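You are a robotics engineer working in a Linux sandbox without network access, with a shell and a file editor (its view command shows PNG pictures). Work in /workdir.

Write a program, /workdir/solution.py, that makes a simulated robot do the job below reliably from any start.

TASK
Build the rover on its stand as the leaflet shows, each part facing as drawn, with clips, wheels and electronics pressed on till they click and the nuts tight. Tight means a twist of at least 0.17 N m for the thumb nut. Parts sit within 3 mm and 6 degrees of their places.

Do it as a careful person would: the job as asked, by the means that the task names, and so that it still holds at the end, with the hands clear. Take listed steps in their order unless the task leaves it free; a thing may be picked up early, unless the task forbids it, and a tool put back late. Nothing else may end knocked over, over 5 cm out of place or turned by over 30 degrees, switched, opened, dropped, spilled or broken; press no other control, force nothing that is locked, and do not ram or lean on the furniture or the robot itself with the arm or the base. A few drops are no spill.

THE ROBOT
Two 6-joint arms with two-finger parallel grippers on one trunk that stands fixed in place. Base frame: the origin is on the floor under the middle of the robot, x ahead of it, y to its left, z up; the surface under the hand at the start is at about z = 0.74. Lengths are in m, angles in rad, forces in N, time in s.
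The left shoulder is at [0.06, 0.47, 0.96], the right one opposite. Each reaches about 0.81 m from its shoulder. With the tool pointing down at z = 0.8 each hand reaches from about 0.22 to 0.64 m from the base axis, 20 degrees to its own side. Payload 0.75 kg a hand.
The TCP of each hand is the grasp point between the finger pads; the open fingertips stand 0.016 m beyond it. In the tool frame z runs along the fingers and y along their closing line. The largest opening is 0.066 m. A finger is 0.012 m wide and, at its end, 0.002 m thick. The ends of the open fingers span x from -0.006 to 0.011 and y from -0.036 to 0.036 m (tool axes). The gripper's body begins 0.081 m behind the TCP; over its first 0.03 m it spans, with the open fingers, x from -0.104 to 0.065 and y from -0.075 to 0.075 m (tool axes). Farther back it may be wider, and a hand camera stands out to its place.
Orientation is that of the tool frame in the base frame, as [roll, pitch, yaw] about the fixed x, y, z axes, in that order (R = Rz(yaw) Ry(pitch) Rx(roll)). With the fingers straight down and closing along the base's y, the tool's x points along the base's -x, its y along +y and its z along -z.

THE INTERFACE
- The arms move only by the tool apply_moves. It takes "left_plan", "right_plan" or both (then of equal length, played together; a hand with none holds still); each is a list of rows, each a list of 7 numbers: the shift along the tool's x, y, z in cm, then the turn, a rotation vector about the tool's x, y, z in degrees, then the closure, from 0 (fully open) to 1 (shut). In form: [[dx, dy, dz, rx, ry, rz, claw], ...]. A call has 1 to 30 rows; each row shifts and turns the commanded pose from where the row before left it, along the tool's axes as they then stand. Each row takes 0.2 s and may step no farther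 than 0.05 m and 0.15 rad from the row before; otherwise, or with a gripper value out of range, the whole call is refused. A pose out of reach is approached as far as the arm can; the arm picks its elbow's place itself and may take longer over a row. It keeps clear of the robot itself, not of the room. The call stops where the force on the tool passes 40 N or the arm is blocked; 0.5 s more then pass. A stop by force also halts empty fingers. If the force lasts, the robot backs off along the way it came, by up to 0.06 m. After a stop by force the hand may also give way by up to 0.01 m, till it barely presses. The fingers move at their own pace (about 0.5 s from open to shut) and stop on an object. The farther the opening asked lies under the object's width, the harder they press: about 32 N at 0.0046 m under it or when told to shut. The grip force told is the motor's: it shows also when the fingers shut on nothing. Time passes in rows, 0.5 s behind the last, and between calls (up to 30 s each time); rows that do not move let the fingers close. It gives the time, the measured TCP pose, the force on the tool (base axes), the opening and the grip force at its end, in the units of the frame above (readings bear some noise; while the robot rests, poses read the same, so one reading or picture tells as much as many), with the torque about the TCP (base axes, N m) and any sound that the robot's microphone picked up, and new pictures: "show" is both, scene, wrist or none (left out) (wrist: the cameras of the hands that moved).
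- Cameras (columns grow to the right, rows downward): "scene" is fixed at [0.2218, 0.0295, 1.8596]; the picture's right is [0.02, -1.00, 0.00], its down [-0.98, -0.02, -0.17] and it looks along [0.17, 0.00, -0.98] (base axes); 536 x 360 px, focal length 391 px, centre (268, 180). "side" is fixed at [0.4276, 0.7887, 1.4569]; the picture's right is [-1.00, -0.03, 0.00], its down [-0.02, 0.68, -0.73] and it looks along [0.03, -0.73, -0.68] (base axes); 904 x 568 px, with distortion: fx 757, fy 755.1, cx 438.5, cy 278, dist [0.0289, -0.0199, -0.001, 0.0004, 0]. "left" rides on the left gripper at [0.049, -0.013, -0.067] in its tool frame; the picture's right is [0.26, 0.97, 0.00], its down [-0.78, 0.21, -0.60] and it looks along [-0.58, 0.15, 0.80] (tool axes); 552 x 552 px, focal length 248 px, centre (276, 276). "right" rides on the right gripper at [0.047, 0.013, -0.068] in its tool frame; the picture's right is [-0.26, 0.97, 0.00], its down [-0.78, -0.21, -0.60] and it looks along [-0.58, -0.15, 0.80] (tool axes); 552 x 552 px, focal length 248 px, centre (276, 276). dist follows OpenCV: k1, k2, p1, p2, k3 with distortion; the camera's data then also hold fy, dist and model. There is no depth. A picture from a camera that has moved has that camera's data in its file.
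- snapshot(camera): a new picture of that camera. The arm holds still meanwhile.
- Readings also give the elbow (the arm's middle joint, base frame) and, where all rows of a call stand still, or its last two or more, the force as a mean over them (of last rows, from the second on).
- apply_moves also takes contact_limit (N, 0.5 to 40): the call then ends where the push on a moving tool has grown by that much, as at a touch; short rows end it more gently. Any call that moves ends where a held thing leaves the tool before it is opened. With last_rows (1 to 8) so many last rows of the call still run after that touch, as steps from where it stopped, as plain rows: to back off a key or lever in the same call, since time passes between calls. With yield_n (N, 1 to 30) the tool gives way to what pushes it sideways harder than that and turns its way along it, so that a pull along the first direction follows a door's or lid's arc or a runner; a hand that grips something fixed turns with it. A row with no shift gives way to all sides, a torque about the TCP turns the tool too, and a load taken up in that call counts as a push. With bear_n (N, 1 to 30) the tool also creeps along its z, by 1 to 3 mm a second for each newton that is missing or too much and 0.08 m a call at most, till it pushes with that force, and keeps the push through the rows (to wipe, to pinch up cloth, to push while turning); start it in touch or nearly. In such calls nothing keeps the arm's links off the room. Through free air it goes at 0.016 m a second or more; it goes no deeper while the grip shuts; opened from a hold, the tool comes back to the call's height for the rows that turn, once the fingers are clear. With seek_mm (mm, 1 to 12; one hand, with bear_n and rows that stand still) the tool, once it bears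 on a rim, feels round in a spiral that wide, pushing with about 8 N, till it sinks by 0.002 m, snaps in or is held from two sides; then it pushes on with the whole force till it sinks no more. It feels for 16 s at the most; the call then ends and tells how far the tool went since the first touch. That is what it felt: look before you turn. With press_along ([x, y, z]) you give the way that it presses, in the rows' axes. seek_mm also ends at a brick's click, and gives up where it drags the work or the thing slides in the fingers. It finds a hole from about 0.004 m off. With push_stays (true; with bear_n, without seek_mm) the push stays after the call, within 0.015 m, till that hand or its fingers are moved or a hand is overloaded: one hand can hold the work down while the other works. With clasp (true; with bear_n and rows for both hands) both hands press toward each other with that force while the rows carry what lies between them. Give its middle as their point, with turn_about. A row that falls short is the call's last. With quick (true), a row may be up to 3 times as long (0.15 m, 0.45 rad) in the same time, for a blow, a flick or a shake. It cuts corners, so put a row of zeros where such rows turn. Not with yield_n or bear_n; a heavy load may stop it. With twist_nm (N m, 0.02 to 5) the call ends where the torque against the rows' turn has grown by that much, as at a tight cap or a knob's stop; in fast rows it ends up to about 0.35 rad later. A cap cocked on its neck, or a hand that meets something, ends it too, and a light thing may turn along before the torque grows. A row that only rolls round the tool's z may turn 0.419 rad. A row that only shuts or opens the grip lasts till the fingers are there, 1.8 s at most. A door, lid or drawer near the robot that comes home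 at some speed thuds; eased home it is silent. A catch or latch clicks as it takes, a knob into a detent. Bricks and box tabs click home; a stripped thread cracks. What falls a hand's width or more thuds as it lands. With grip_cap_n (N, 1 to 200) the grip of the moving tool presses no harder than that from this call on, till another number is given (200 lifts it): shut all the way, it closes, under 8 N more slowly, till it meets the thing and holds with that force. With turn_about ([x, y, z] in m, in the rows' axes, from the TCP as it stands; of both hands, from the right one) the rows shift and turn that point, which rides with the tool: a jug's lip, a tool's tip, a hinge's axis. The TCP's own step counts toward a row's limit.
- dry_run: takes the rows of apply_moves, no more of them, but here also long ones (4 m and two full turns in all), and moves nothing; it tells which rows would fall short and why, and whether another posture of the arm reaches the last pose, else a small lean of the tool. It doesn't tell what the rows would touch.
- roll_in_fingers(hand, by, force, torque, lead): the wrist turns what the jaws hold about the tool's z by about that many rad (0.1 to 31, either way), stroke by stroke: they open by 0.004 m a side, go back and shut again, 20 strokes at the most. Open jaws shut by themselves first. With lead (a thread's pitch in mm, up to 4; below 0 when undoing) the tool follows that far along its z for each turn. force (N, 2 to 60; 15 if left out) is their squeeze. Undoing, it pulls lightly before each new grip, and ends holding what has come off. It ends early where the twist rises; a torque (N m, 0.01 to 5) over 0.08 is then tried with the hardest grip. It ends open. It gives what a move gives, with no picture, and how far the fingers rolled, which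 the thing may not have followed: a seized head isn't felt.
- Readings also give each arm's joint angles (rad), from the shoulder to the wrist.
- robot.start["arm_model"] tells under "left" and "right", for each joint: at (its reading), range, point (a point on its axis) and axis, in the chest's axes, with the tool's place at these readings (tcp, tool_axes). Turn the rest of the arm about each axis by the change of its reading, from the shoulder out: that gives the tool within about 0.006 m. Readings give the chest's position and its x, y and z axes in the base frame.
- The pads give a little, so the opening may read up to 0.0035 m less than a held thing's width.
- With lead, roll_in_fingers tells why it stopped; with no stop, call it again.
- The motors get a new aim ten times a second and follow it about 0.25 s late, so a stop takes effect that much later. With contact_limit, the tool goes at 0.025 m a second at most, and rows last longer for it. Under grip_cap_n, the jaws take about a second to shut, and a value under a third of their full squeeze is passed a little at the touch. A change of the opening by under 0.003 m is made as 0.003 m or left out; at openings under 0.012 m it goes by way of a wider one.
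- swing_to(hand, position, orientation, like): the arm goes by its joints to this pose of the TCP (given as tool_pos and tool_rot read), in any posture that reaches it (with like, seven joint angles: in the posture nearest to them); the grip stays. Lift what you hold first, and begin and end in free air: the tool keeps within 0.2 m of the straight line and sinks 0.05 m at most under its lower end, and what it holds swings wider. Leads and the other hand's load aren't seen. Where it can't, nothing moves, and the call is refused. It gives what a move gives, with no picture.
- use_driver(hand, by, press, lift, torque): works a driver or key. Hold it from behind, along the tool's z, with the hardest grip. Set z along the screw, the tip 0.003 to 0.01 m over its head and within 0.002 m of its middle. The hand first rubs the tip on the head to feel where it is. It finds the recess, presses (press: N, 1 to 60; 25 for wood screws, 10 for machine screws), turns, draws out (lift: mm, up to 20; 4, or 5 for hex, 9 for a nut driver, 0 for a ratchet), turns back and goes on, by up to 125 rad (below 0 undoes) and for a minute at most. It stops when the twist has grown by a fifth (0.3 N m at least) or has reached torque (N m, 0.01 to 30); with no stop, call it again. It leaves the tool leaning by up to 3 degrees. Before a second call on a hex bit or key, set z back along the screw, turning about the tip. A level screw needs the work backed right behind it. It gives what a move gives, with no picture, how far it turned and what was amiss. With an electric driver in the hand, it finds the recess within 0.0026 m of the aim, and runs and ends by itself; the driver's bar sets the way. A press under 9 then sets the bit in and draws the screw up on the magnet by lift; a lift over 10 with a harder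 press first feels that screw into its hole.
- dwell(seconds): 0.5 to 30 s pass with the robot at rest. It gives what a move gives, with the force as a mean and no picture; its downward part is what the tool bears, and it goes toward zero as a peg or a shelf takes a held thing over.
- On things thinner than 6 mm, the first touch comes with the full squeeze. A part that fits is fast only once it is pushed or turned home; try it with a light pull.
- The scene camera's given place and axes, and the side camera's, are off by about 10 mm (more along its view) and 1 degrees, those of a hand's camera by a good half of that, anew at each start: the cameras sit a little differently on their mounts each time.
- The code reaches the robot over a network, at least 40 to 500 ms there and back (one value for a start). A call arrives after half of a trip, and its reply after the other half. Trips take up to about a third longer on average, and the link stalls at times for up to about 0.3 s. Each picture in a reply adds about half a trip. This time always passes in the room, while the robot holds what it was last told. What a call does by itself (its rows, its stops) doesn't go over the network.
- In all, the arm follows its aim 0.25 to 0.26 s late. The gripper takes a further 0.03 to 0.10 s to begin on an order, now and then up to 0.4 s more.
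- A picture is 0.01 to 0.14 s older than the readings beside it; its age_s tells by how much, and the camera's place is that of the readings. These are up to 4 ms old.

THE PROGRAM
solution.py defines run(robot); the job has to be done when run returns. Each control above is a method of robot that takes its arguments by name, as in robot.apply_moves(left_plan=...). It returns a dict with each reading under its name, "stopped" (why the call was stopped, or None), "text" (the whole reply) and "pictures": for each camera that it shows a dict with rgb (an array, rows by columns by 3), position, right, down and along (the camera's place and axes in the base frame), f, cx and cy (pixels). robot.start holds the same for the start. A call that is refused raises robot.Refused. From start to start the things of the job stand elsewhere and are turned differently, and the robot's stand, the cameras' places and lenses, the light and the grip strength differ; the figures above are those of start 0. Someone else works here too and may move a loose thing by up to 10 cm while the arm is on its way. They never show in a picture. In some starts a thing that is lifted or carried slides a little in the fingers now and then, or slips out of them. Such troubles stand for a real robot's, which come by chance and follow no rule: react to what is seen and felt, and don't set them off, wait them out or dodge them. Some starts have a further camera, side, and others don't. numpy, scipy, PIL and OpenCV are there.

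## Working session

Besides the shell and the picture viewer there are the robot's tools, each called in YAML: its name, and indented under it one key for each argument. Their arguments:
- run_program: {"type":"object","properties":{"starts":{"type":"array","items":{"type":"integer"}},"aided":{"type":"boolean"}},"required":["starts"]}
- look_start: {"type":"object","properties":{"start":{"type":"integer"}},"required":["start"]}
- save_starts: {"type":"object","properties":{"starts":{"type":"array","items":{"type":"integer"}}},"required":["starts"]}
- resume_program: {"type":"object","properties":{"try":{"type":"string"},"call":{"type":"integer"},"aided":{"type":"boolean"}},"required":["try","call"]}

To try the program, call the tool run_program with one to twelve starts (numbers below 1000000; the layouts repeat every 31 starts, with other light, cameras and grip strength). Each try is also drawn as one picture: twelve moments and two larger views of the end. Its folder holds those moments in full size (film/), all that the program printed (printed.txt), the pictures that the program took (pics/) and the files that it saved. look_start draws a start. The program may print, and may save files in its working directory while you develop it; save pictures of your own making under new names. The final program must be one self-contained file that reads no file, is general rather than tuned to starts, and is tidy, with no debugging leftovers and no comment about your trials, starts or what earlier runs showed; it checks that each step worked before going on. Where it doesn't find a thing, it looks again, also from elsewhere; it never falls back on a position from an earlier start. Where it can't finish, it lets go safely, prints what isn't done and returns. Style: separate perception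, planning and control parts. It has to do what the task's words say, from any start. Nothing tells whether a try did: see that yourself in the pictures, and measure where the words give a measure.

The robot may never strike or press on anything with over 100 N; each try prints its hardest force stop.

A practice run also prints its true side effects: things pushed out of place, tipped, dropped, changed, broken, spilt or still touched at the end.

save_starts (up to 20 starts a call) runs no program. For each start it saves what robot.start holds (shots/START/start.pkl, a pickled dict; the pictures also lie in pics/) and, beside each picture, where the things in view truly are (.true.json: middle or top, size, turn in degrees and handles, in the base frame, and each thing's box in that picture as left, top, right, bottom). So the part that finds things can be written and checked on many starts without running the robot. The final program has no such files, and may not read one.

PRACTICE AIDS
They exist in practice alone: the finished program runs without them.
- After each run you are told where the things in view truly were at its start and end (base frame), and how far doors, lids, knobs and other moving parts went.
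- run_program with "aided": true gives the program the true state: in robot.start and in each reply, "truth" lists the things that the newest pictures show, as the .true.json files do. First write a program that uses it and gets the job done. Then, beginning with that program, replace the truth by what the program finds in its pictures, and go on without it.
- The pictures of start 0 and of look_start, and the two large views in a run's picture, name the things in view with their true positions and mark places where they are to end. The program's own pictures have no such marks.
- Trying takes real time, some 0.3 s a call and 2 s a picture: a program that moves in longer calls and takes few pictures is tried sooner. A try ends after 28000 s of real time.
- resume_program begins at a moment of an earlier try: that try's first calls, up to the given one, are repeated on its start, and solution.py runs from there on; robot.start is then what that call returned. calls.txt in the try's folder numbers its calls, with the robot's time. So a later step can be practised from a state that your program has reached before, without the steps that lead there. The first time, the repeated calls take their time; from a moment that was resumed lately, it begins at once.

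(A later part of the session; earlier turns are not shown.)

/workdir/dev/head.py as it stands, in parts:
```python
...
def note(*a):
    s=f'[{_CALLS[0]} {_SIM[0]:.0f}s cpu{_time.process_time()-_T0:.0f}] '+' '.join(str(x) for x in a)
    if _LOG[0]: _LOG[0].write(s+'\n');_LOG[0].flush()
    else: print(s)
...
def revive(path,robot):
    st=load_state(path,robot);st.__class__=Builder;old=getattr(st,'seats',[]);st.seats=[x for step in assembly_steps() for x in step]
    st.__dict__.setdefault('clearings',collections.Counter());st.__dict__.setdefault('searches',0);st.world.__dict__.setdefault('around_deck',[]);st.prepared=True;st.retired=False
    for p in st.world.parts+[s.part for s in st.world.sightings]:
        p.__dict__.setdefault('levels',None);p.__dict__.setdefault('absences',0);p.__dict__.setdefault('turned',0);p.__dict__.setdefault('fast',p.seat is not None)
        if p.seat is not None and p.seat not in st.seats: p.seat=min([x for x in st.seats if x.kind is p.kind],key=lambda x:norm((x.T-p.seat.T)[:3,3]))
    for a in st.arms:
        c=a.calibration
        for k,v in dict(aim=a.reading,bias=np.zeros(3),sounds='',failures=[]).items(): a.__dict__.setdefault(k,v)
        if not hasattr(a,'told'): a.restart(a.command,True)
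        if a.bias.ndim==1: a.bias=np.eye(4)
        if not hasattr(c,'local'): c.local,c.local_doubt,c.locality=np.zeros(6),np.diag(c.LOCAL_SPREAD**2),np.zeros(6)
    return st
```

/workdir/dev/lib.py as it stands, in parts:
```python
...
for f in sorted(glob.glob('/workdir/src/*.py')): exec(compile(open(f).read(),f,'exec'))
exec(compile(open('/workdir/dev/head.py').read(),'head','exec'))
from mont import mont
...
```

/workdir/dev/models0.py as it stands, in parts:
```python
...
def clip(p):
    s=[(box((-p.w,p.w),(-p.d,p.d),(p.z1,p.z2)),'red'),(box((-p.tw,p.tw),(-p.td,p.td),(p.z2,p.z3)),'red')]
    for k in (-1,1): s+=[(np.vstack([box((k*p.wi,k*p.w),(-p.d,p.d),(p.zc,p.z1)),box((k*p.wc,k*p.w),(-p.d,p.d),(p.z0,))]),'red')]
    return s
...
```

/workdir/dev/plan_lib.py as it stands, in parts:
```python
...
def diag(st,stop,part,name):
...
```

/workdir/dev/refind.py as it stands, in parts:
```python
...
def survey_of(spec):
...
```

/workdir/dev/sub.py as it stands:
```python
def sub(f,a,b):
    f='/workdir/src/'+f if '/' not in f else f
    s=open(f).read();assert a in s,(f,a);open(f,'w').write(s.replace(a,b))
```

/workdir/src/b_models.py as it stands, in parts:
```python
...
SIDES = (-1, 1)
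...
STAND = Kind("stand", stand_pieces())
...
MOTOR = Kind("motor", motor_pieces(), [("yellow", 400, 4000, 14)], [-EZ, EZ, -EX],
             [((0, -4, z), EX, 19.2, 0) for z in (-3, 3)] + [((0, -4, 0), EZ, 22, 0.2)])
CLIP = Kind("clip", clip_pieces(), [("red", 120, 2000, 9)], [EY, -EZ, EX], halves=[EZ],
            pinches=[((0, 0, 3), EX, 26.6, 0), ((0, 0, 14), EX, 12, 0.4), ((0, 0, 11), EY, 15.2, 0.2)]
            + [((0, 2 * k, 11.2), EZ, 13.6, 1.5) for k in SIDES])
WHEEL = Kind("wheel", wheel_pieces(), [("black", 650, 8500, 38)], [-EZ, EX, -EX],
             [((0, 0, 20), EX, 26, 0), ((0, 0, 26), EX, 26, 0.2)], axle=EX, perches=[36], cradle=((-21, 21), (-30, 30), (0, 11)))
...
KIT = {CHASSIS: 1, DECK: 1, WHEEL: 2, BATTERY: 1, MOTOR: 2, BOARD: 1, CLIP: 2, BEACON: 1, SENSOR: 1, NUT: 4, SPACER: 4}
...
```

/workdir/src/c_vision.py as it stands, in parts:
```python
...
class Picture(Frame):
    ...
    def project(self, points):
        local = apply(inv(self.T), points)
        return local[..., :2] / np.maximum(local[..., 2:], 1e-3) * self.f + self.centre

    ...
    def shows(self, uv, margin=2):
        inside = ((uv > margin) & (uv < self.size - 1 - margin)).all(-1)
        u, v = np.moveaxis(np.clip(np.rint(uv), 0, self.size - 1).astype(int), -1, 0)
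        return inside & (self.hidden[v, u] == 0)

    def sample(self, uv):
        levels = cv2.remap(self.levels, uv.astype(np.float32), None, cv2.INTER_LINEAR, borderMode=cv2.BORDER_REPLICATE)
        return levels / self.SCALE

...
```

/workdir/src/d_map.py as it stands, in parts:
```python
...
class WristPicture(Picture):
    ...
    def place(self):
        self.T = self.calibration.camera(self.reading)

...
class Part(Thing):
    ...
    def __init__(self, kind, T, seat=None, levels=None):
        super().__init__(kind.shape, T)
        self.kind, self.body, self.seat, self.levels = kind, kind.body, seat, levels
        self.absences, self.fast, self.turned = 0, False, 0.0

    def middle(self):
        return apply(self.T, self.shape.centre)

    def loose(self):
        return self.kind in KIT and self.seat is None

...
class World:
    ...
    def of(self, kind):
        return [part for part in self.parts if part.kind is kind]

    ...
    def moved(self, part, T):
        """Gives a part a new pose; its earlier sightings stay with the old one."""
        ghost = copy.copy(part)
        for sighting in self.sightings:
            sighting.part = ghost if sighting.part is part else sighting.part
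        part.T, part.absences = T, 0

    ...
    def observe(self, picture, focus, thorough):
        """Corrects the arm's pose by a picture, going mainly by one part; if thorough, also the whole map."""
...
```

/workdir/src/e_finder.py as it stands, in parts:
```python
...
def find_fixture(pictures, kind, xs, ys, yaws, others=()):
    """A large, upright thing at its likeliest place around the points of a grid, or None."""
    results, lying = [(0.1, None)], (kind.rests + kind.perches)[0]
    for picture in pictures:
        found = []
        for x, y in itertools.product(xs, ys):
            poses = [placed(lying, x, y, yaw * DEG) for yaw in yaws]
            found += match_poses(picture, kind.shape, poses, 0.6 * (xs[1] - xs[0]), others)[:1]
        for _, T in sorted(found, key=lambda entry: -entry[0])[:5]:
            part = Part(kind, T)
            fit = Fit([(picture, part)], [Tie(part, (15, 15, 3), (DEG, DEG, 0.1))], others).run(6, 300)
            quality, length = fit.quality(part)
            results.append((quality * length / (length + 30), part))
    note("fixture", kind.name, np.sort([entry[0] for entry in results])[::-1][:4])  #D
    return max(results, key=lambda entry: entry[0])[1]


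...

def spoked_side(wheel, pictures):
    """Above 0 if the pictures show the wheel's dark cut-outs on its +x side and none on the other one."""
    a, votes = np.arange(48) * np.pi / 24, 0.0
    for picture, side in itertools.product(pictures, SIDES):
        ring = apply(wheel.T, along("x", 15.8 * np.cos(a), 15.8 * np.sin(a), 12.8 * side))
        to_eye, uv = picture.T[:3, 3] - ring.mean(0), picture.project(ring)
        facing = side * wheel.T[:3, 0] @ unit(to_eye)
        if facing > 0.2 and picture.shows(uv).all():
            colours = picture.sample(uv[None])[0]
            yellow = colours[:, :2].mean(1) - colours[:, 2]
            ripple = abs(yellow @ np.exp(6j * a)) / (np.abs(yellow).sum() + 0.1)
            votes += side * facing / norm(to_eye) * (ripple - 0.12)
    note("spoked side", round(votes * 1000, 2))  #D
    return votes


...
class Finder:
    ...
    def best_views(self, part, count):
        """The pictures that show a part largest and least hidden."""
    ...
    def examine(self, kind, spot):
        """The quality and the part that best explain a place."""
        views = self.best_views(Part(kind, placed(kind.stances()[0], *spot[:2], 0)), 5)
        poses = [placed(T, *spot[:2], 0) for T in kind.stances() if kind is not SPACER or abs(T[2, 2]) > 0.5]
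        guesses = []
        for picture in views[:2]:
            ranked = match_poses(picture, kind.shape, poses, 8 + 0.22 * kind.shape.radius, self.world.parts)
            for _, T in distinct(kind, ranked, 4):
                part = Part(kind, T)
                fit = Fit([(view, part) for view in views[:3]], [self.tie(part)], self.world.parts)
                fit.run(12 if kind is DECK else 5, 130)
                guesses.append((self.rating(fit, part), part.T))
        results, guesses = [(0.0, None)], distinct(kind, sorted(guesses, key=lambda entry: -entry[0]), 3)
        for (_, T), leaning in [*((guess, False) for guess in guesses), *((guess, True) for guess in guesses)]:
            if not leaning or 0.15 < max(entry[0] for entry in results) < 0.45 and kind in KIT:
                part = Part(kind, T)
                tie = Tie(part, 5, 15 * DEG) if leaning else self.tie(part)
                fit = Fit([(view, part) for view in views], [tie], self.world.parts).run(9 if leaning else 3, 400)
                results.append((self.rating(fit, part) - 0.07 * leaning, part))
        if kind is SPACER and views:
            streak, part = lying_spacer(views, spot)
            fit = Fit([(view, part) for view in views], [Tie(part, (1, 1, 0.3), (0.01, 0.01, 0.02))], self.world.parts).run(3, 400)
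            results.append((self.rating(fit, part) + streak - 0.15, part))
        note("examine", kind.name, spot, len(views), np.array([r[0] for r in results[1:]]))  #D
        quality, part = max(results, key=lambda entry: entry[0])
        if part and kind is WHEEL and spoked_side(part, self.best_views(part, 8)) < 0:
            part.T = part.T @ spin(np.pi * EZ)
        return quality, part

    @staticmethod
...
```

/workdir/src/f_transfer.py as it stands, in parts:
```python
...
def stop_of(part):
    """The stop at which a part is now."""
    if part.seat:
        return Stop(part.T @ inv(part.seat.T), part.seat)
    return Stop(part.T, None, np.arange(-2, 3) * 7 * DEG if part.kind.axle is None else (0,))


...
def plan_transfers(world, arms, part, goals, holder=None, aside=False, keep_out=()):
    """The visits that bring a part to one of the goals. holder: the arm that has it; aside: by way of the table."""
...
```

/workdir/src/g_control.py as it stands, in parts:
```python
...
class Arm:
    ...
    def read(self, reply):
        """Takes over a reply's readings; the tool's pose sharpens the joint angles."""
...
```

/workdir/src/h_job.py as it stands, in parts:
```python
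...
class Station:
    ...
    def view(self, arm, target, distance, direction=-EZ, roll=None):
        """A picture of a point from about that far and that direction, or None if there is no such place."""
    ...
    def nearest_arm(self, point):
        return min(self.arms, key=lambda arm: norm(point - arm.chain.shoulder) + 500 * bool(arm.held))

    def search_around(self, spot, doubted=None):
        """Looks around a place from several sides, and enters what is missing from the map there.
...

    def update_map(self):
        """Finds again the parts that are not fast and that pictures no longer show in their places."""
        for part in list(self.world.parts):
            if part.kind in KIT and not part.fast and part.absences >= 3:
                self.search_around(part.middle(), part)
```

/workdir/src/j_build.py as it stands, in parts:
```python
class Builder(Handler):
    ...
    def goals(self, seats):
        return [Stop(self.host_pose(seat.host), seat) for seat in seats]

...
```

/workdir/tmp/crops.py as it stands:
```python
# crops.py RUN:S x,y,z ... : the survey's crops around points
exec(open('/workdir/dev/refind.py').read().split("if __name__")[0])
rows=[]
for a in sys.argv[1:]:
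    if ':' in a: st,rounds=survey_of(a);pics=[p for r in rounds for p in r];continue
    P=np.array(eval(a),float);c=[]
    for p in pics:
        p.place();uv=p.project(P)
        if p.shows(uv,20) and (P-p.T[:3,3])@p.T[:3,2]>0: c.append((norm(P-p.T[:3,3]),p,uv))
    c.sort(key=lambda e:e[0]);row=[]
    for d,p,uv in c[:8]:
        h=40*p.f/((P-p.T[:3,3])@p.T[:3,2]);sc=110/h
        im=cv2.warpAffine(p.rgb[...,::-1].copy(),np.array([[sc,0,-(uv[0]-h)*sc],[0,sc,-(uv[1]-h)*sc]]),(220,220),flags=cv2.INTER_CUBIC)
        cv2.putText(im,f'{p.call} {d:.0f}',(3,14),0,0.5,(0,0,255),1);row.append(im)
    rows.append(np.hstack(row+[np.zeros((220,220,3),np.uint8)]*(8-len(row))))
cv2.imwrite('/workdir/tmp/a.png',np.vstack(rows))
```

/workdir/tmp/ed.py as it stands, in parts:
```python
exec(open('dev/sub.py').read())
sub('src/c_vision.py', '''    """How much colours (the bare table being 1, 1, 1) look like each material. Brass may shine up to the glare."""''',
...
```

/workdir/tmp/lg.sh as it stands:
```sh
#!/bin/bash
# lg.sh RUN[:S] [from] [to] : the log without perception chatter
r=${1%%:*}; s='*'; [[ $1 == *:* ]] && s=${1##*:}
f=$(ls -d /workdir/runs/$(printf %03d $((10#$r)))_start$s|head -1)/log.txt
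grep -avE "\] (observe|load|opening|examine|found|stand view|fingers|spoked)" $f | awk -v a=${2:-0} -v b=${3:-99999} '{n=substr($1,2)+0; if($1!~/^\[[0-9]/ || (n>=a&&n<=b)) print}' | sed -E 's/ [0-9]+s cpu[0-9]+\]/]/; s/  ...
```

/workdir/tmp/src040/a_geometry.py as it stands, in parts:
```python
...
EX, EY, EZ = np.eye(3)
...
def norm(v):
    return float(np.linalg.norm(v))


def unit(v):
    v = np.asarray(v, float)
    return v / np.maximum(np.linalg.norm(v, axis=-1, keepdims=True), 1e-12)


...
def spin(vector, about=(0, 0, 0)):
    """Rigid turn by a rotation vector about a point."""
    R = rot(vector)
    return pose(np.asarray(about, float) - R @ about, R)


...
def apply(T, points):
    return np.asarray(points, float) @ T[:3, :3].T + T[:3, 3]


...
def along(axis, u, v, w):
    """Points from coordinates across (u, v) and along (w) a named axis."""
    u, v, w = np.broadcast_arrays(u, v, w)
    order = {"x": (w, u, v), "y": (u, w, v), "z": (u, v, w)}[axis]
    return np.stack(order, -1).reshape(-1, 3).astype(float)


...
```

```bash
cd /workdir && python3 tmp/crops.py 42:64 412,-376,776; tmp/lg.sh 42:64 | grep -E "plan wheel" | cut -c1-200; cat > tmp/sp.py <<'E'
exec(open('/workdir/dev/refind.py').read().split("if __name__")[0])
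for a in sys.argv[1:]:
    st,rounds=survey_of(a);pics=[p for r in rounds for p in r]
    run=glob.glob('/workdir/runs/%03d_start%s'%(int(a.split(':')[0]),a.split(':')[1]))[0]
    s0=revive(sorted(glob.glob(run+'/state*.pkl'),key=lambda f:int(f.split('state')[1][:-4]))[0],None)
    for p in pics:p.place()
    for w in s0.world.of(WHEEL):
        out=[];aa=np.arange(48)*np.pi/24
        for p,side in itertools.product(pics,SIDES):
            ring=apply(w.T,along("x",15.8*np.cos(aa),15.8*np.sin(aa),12.8*side));e=p.T[:3,3]-ring.mean(0);uv=p.project(ring);facing=side*w.T[:3,0]@unit(e)
            if facing>0.2 and p.shows(uv).all() and -e@p.T[:3,2]>0 and norm(e)<450:
                c=p.sample(uv[None])[0];y=c[:,:2].mean(1)-c[:,2]
                out.append('%+d:%.2f(f%.1f d%.0f y%.1f)'%(side,abs(y@np.exp(6j*aa))/(np.abs(y).sum()+.1),facing,norm(e),y.mean()))
        print(a,w.middle().round(),w.T[:3,0].round(1),' '.join(sorted(out)))
E
python3 tmp/sp.py 42:64 42:66 2>&1 | grep -v "^\["
```

```text
[360] plan wheel 4.3 | l w26 [416. 257. 776.] tilt 10 | l w26 [579. 18. 794.] tilt 40 
[500] plan wheel 8.2 | l w26 [400. 120. 772.] tilt 1 | l w26 [400. 120. 772.] tilt 1 | l w26 [579. 18. 794.] tilt 40 
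[507] plan wheel 5.1 | l w26 [399. 120. 772.] tilt 0 | l w26 [579. 18. 794.] tilt 40 
[645] plan wheel 9.5 | l w26 [365. 0. 772.] tilt 1 | l w26 [365. 0. 772.] tilt 1 | l w26 [579. 18. 794.] tilt 40 
[652] plan wheel 6.4 | l w26 [365. 1. 772.] tilt 1 | l w26 [579. 18. 794.] tilt 40 
[652] plan wheel 9.6 | r w26 [ 412. -377. 776.] tilt 0 | r w26 [365. 105. 772.] tilt 16 | l w26 [365. 105. 772.] tilt 1 | l w26 [579. 18. 794.] tilt 40 
[791] plan wheel 9.9 | l w26 [365. 0. 772.] tilt 1 | l w26 [365. 0. 772.] tilt 1 | l w26 [579. 18. 794.] tilt 40 
[798] plan wheel 6.9 | l w26 [366. 1. 772.] tilt 1 | l w26 [579. 18. 794.] tilt 40 
[798] plan wheel 10.0 | r w26 [ 412. -377. 776.] tilt 0 | r w26 [365. 90. 772.] tilt 14 | l w26 [365. 90. 772.] tilt 1 | l w26 [579. 18. 794.] tilt 40 
[937] plan wheel 11.5 | l w26 [365. 90. 772.] tilt 1 | l w26 [365. 90. 772.] tilt 1 | l w26 [579. 18. 794.] tilt 40 
[944] plan wheel 8.4 | l w26 [365. 90. 772.] tilt 1 | l w26 [579. 18. 794.] tilt 40 
[944] plan wheel 11.5 | r w26 [ 412. -377. 776.] tilt 0 | r w26 [365. 0. 772.] tilt 1 | l w26 [365. 0. 772.] tilt 1 | l w26 [579. 18. 794.] tilt 40 
[1082] plan wheel 11.9 | l w26 [365. 45. 772.] tilt 1 | l w26 [365. 45. 772.] tilt 1 | l w26 [580. 18. 794.] tilt 40 
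[1088] plan wheel 8.9 | l w26 [365. 44. 772.] tilt 1 | l w26 [580. 18. 794.] tilt 40 
[1088] plan wheel 12.0 | r w26 [ 412. -377. 776.] tilt 0 | r w26 [360. -35. 772.] tilt 1 | l w26 [360. -35. 772.] tilt 1 | l w26 [580. 18. 794.] tilt 40 
[1226] plan wheel 13.5 | l w26 [365. 0. 772.] tilt 1 | l w26 [365. 0. 772.] tilt 1 | l w26 [580. 18. 794.] tilt 40 
[1233] plan wheel 10.4 | l w26 [367. -0. 772.] tilt 0 | l w26 [580. 18. 794.] tilt 40 
[1233] plan wheel 13.6 | r w26 [ 412. -377. 776.] tilt 0 | r w26 [345. -60. 772.] tilt 1 | l w26 [345. -60. 772.] tilt 16 | l w26 [580. 18. 794.] tilt 40 
[1372] plan wheel 13.9 | l w26 [400. 120. 772.] tilt 0 | l w26 [400. 120. 772.] tilt 1 | l w26 [580. 18. 794.] tilt 40 
[1379] plan wheel 10.9 | l w26 [401. 119. 772.] tilt 1 | l w26 [580. 18. 794.] tilt 40 
[1379] plan wheel 14.0 | r w26 [ 412. -377. 776.] tilt 0 | r w26 [365. 0. 772.] tilt 1 | l w26 [365. 0. 772.] tilt 1 | l w26 [580. 18. 794.] tilt 40 
[1517] plan wheel 15.4 | l w26 [365. 90. 772.] tilt 1 | l w26 [365. 90. 772.] tilt 6 | l w26 [580. 18. 794.] tilt 45 
[1524] plan wheel 12.4 | l w26 [366. 90. 772.] tilt 5 | l w26 [580. 18. 794.] tilt 45 
[1524] plan wheel 15.6 | r w26 [ 412. -377. 776.] tilt 0 | r w26 [360. -45. 772.] tilt 1 | l w26 [360. -45. 772.] tilt 21 | l w26 [580. 18. 794.] tilt 45 
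42:64 [416. 257. 776.] [-0.2 -1.  -0. ] +1:0.00(f0.4 d187 y0.8) +1:0.00(f0.5 d199 y0.8) +1:0.00(f0.5 d278 y0.7)
42:64 [ 412. -376.  776.] [-0.5 -0.9  0. ] -1:0.00(f0.3 d340 y0.5) -1:0.00(f0.4 d169 y0.4) -1:0.00(f0.4 d271 y0.4) -1:0.00(f0.5 d276 y0.5) -1:0.00(f0.5 d328 y0.5) -1:0.00(f0.5 d366 y0.5) -1:0.00(f0.5 d410 y0.5) -1:0.00(f0.7 d390 y0.5) -1:0.00(f0.8 d407 y0.5) -1:0.00(f0.9 d397 y0.6)
42:66 [ 275. -405.  776.] [-0. -1.  0.] +1:0.07(f0.2 d259 y0.3) -1:0.00(f0.4 d280 y0.4) -1:0.00(f0.4 d331 y0.4) -1:0.00(f0.7 d444 y0.5) -1:0.00(f0.8 d409 y0.5)
42:66 [250. 175. 776.] [0.6 0.8 0. ] +1:0.16(f0.3 d267 y0.2) +1:0.45(f0.6 d330 y0.2)
```

View /workdir/tmp/a.png

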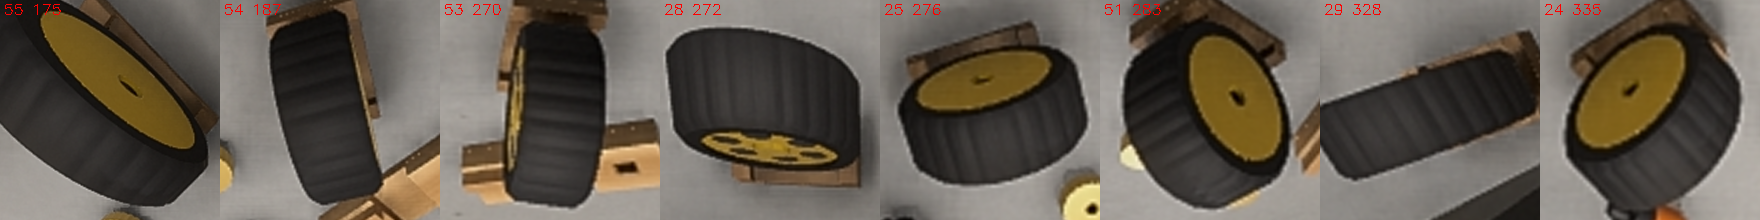

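```bash
cd /workdir && python3 - <<'E'
exec(open('dev/sub.py').read())
sub('src/e_finder.py','''        quality, part = max(results, key=lambda entry: entry[0])
        if part and kind is WHEEL and spoked_side(part, self.best_views(part, 8)) < 0:
            part.T = part.T @ spin(np.pi * EZ)
        return quality, part
''','''        return max(results, key=lambda entry: entry[0])
''')
sub('src/e_finder.py','''def spoked_side(wheel, pictures):
    """Above 0 if the pictures show the wheel's dark cut-outs on its +x side and none on the other one."""
    a, votes = np.arange(48) * np.pi / 24, 0.0
    for picture, side in itertools.product(pictures, SIDES):
''','''def spoked_side(wheel, picture):
    """Above 0 if a picture shows the wheel's dark cut-outs on its +x side, or none on the other one; 1 is a clear sight."""
    a, votes = np.arange(48) * np.pi / 24, 0.0
    for side in SIDES:
''')
sub('src/e_finder.py','''        if facing > 0.2 and picture.shows(uv).all():
''','''        if facing > 0.25 and picture.shows(uv).all():
''')
sub('src/e_finder.py','''            votes += side * facing / norm(to_eye) * (ripple - 0.12)
    note("spoked side", round(votes * 1000, 2))  #D
''','''            votes += side * min(facing / 0.4, 1) * np.clip(ripple / 0.1 - 1.2, -1, 1) * (np.percentile(yellow, 65) > 0.12)
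            note("spoked side", side, round(facing, 2), round(ripple, 2), round(np.percentile(yellow, 65), 2), round(votes, 2))  #D
''')
sub('src/h_job.py','''    def update_map(self):
        """Finds again the parts that are not fast and that pictures no longer show in their places."""
        for part in list(self.world.parts):
            if part.kind in KIT and not part.fast and part.absences >= 3:
                self.search_around(part.middle(), part)
''','''    def check_sides(self, wheel):
        """Looks at a wheel's sides till it is clear which one has the spokes."""
        near, votes = self.nearest_arm(wheel.middle()), 0.0
        sides = sorted((k * wheel.T[:3, 0] * [1, 1, 0] for k in SIDES), key=lambda side: side @ (near.chain.shoulder - wheel.middle()))
        for arm, side in itertools.product(sorted(self.arms, key=lambda arm: arm is not near), sides):
            picture = abs(votes) < 0.9 and self.view(arm, wheel.middle(), 180, unit(side - EZ))
            if picture and self.world.observe(picture, wheel, True).get(wheel, 0) > 0.4:
                votes += spoked_side(wheel, picture)
        if votes < 0:
            self.world.moved(wheel, wheel.T @ spin(np.pi * EZ))
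        wheel.checked = True

    def update_map(self):
        """Finds again the parts that are not fast and that pictures no longer show in their places. Checks loose wheels."""
        for part in list(self.world.parts):
            if part.kind in KIT and not part.fast and part.absences >= 3:
                self.search_around(part.middle(), part)
        for wheel in self.world.of(WHEEL):
            if wheel.loose() and not wheel.checked:
                self.check_sides(wheel)
''')
sub('src/d_map.py','self.absences, self.fast, self.turned = 0, False, 0.0','self.absences, self.fast, self.checked, self.turned = 0, False, False, 0.0')
sub('dev/head.py',"p.__dict__.setdefault('levels',None);","p.__dict__.setdefault('levels',None);p.__dict__.setdefault('checked',False);")
E
tmp/lg.sh 42:72 | grep -E "plan|TROUBLE|found|pinpoint" | cut -c1-200 | head -40; cat dev/plan_lib.py | head -40; ls runs/042_start72/*.pkl
```

```text
[76] plan clip 8.0 | l w27 [363. 17. 747.] tilt 0 | l w27 [255. -45. 748.] tilt 0 | l w27 [255. -45. 748.] tilt 40 | l w27 [451. -9. 801.] tilt 50 
[78] pinpoint clip 0.91 0.2
[90] pinpoint clip 0.83 0.6
[90] plan chassis 4.4 | l w58 [384. 156. 764.] tilt 30 | l w58 [429. -49. 783.] tilt 30 
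[95] pinpoint chassis 0.7 0.5
[111] plan battery 4.0 | l w38 [401. 426. 741.] tilt 15 | l w38 [391. -50. 783.] tilt 15 
[114] pinpoint battery 0.98 0.7
[137] plan motor 3.8 | r w19 [266. 33. 750.] tilt 10 | r w19 [454. -11. 794.] tilt 10 
[140] pinpoint motor 0.73 2.2
[165] TROUBLE the motor is not in its seat
[165] plan motor inf
[171] pinpoint motor 0.84 1.2
[188] TROUBLE no motor could be brought to its seat
[188] plan motor inf
[194] pinpoint motor 0.77 2.7
[211] TROUBLE no motor could be brought to its seat
[211] plan motor inf
[217] pinpoint motor 0.79 2.0
[234] TROUBLE no motor could be brought to its seat
[234] plan motor inf
[240] pinpoint motor 0.82 2.1
[257] TROUBLE no motor could be brought to its seat
[257] plan motor inf
[263] pinpoint motor 0.8 2.0
[280] TROUBLE no motor could be brought to its seat
[280] plan motor inf
[286] pinpoint motor 0.79 1.9
[303] TROUBLE no motor could be brought to its seat
[303] plan motor inf
[309] pinpoint motor 0.81 1.7
[326] TROUBLE no motor could be brought to its seat
[326] plan motor inf
[332] pinpoint motor 0.79 1.7
[349] TROUBLE no motor could be brought to its seat
exec(open('/workdir/dev/lib.py').read())
import collections
def stock(s):
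    fs=sorted(glob.glob(f'/workdir/stocks/{s}.pkl'))
    st=load_state(fs[0]) if fs else load_state(f'/workdir/tmp/found{s}.pkl')[0]
    st.__class__=Builder;st.seats=[x for step in assembly_steps() for x in step];W=st.world;st.clearings=collections.Counter();W.__dict__.setdefault("around_deck",[])
    for p in W.parts: p.seat=None;p.part=None;p.levels=None;p.absences=0;p.fast=False
    for p in W.clutter: p.part=None
    for a in st.arms:
        c=a.calibration;a.held=None;a.failures=[];a.chain=c.chain=Chain(a.chain.shoulder)
        if not hasattr(c,'local'): c.local,c.local_doubt,c.locality=np.zeros(6),np.diag(c.LOCAL_SPREAD**2),np.zeros(6)
    W.clutter[0]=Thing(trunk_shape(),np.eye(4))
    if not fs: W.table=np.vstack([p.middle() for p in W.parts if p.kind is not LEAFLET]+[apply(W.of(LEAFLET)[0].T,[(0,-200,0),(0,200,0)])])
    return st
def diag(st,stop,part,name):
    K=part.kind;W=st.world
    holds=[(a,g) for a in st.arms for g in grasps_of(K)];room=Room(W.obstacles(part))
    tr=Transfers(K,holds,stop,[],[stop],room,room);c=tr.cost[0];out=collections.defaultdict(collections.Counter)
    for y,h in zip(*np.nonzero(np.isfinite(c))):
        a,g=holds[h];T=stop.poses(K)[0][y]@g.T;sh=gripper_shape(a.hand,g.opening)
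        why={(o.part.kind.name if o.part else 'clutter') for r in (0,18,45) for o,d in room.within(Thing(sh,pose(r*EZ)@T),1)}
        if height_over_table(Thing(sh,T))<0.7: why.add('table')
        t=angle_between(T[:3,2],-EZ)/DEG*(-1 if T[2,0]>0 else 1)
        out[a.hand[0],round(g.width),int(round(t/10)*10)][','.join(sorted(w[:5] for w in why)) or 'OK']+=1
    print('   ',name,stop.T[:3,3].round(),'up',stop.T[2,:3].round(1),' '.join(f"{k[0]}w{k[1]}t{k[2]}:"+('OK%d'%v['OK'] if 'OK' in v else '/'.join(list(v)[:2])) for k,v in sorted(out.items())))
runs/042_start72/state111.pkl
runs/042_start72/state137.pkl
runs/042_start72/state351.pkl
runs/042_start72/state76.pkl
runs/042_start72/state90.pkl
runs/042_start72/tape.pkl
```

```bash
cd /workdir && cat > tmp/d7.py <<'E'
exec(open('/workdir/dev/plan_lib.py').read())
for f in ('137','351'):
    st=revive(f'/workdir/runs/042_start72/state{f}.pkl',None);W=st.world
    print([(p.kind.name[:5],p.middle().round().tolist()) for p in W.parts if p.kind in (MOTOR,CLIP,STAND)])
    for m in W.of(MOTOR):
        print(m.T.round(2)[:3].tolist());diag(st,stop_of(m),m,'pick')
        for k in (2,3): 
            c,v=plan_transfers(W,st.arms,m,st.goals([st.seats[k]]))
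    for k in (2,3): diag(st,st.goals([st.seats[k]])[0],m,'seat%d'%k)
E
python3 tmp/d7.py | cut -c1-420;  tmp/lg.sh 42:72 150 190 | cut -c1-200
```

```text
[('stand', [443.0, -49.0, 766.0]), ('motor', [303.0, -167.0, 750.0]), ('motor', [270.0, 40.0, 750.0]), ('clip', [470.0, 46.0, 747.0]), ('clip', [254.0, -46.0, 747.0])]
[[-0.52, 0.85, 0.01, 307.47], [-0.85, -0.52, -0.0, -160.16], [0.0, -0.01, 1.0, 750.36]]
    pick [ 307. -160.  750.] up [ 0. -0.  1.] lw19t-40:clutt lw19t-30:clutt lw19t-20:clutt lw19t30:OK10 lw19t40:OK8 lw19t50:clutt rw19t-40:OK5 rw19t-30:OK19 rw19t-20:OK20 rw19t-10:OK26 rw19t0:OK37 rw19t10:OK40 rw19t20:OK40 rw19t30:OK34 rw19t40:OK18 rw19t50:wheel/clip,clutt
[137 0s cpu2] plan motor inf
[137 0s cpu2] plan motor 3.9 | r w19 [ 307. -160.  750.] tilt 0  | r w19 [455. -89. 794.] tilt 0 
[[0.52, 0.85, -0.0, 265.61], [0.85, -0.52, 0.0, 32.72], [0.0, -0.0, -1.0, 750.18]]
    pick [266.  33. 750.] up [ 0. -0. -1.] lw19t-40:clutt/batte,chass,stand lw19t-30:clutt/batte,chass lw19t-20:OK3 lw19t-10:OK4 lw19t0:OK17 lw19t10:OK20 lw19t20:OK20 lw19t30:OK7 lw19t40:clutt/chass lw19t50:clutt rw19t-40:batte,chass,stand/clutt rw19t-30:batte,chass/batte,chass,stand rw19t-20:OK3 rw19t-10:OK4 rw19t0:OK22 rw19t10:OK28 rw19t20:OK18 rw19t30:OK11 rw19t40:OK2 rw19t50:chass/batte,chass
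[137 0s cpu4] plan motor 4.0 | r w19 [266.  33. 750.] tilt 10  | r w19 [454. -11. 794.] tilt 10 
[137 0s cpu5] plan motor inf
    seat2 [454. -11. 794.] up [ 0.  0. -1.] lw19t-60:batte,chass lw19t-50:OK1 lw19t-40:OK4 lw19t-30:OK4 lw19t-20:OK4 lw19t-10:OK2 lw19t10:OK2 lw19t20:OK3 lw19t30:chass lw19t40:chass lw19t50:chass lw19t60:batte,chass/chass lw19t70:batte,chass rw19t-60:batte,chass rw19t-50:OK1 rw19t-40:OK4 rw19t-30:OK4 rw19t-20:OK4 rw19t-10:OK4 rw19t10:OK4 rw19t20:OK3 rw19t30:chass rw19t40:chass rw19t50:chass rw19t60:batte,chass/chass 
    seat3 [455. -89. 794.] up [-0.  0.  1.] rw19t-60:batte,chass/batte,chass,space rw19t-50:OK1 rw19t-40:OK4 rw19t-30:OK4 rw19t-20:OK4 rw19t-10:OK8 rw19t0:OK8 rw19t10:OK8 rw19t20:OK5 rw19t30:chass rw19t40:chass rw19t50:chass rw19t60:batte,chass/chass rw19t70:batte,chass,space
[('stand', [443.0, -49.0, 766.0]), ('clip', [470.0, 46.0, 748.0]), ('clip', [255.0, -45.0, 747.0]), ('motor', [265.0, 39.0, 751.0])]
[[-0.7, 0.72, 0.0, 270.65], [-0.72, -0.7, -0.0, 45.07], [-0.0, -0.0, 1.0, 750.74]]
    pick [271.  45. 751.] up [-0. -0.  1.] lw19t-40:clutt/batte,chass,stand lw19t-30:batte,chass,space/chass lw19t-20:OK7 lw19t-10:OK8 lw19t0:OK22 lw19t10:OK22 lw19t20:OK14 lw19t30:OK3 lw19t40:clutt/chass lw19t50:clutt rw19t-40:batte,chass,space/batte,chass,stand rw19t-30:batte,chass,space/chass rw19t-20:OK7 rw19t-10:OK8 rw19t0:OK26 rw19t10:OK32 rw19t20:OK20 rw19t30:OK16 rw19t40:OK7 rw19t50:chass
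[351 0s cpu8] plan motor inf
[351 0s cpu8] plan motor 3.8 | r w19 [271.  45. 751.] tilt 0  | r w19 [456. -88. 795.] tilt 0 
    seat2 [455.  -9. 795.] up [ 0.  0. -1.] lw19t-60:batte,chass lw19t-50:OK1 lw19t-40:OK4 lw19t-30:OK4 lw19t-20:OK4 lw19t-10:OK2 lw19t10:OK2 lw19t20:OK3 lw19t30:chass lw19t40:chass lw19t50:chass lw19t60:batte,chass/chass lw19t70:batte,chass rw19t-60:batte,chass rw19t-50:OK1 rw19t-40:OK4 rw19t-30:OK4 rw19t-20:OK4 rw19t-10:OK4 rw19t10:OK4 rw19t20:OK3 rw19t30:chass rw19t40:chass rw19t50:chass rw19t60:batte,chass/chass 
    seat3 [456. -88. 795.] up [-0.  0.  1.] rw19t-60:batte,chass/batte,chass,space rw19t-50:OK1 rw19t-40:OK4 rw19t-30:OK4 rw19t-20:OK4 rw19t-10:OK8 rw19t0:OK8 rw19t10:OK8 rw19t20:OK5 rw19t30:chass rw19t40:chass rw19t50:chass rw19t60:batte,chass/chass rw19t70:batte,chass,space
[151] before [ 0.68 0.43 -9.37] [ 0.23 -0.01 -0.17]
[152] probe [0. 0. 0.] 0.0 [-0.87 -2.51 -4.61] [4.32 4.89] [0.58 1.94 5.98]
[153] advance [-1.02 -4.86 -2.4 ] [2.29 2.5 ] [-12.83 -16.11 6.58]
[153] seated [-1.02 -4.86 -2.4 ]
[156] misfit motor 1 0.32 [ 0.61 3.07 4.09 -3.55 1.8 3.61]
[158] misfit motor 3 0.31 [ 0.54 1.74 3.15 -5.32 1.9 2.79]
[165] TROUBLE the motor is not in its seat
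[165] plan motor inf
[171] pinpoint motor 0.84 1.2
[175] reached [0.36 0.81 0.8 ]
[176] settle 0.18 [ 0.08 0.69 0.2 -0.05 0.61 -5.75] pinch at [ 2.46 0.29 11.7 ]
[177] LOAD UNSEEN
[188] TROUBLE no motor could be brought to its seat
[188] plan motor inf
```

```bash
cd /workdir; ls; wc -l src/*.py
```

```text
build.sh
dev
pics
res.py
res.sh
runs
shots
solution.py
src
start0
stocks
tmp
   215 src/a_geometry.py
   270 src/b_models.py
   118 src/b_zrobot.py
   384 src/c_vision.py
   325 src/d_map.py
   238 src/e_finder.py
   150 src/f_planning.py
   286 src/f_transfer.py
   226 src/g_control.py
   161 src/h_job.py
   369 src/i_handling.py
   197 src/j_build.py
  2939 total
```

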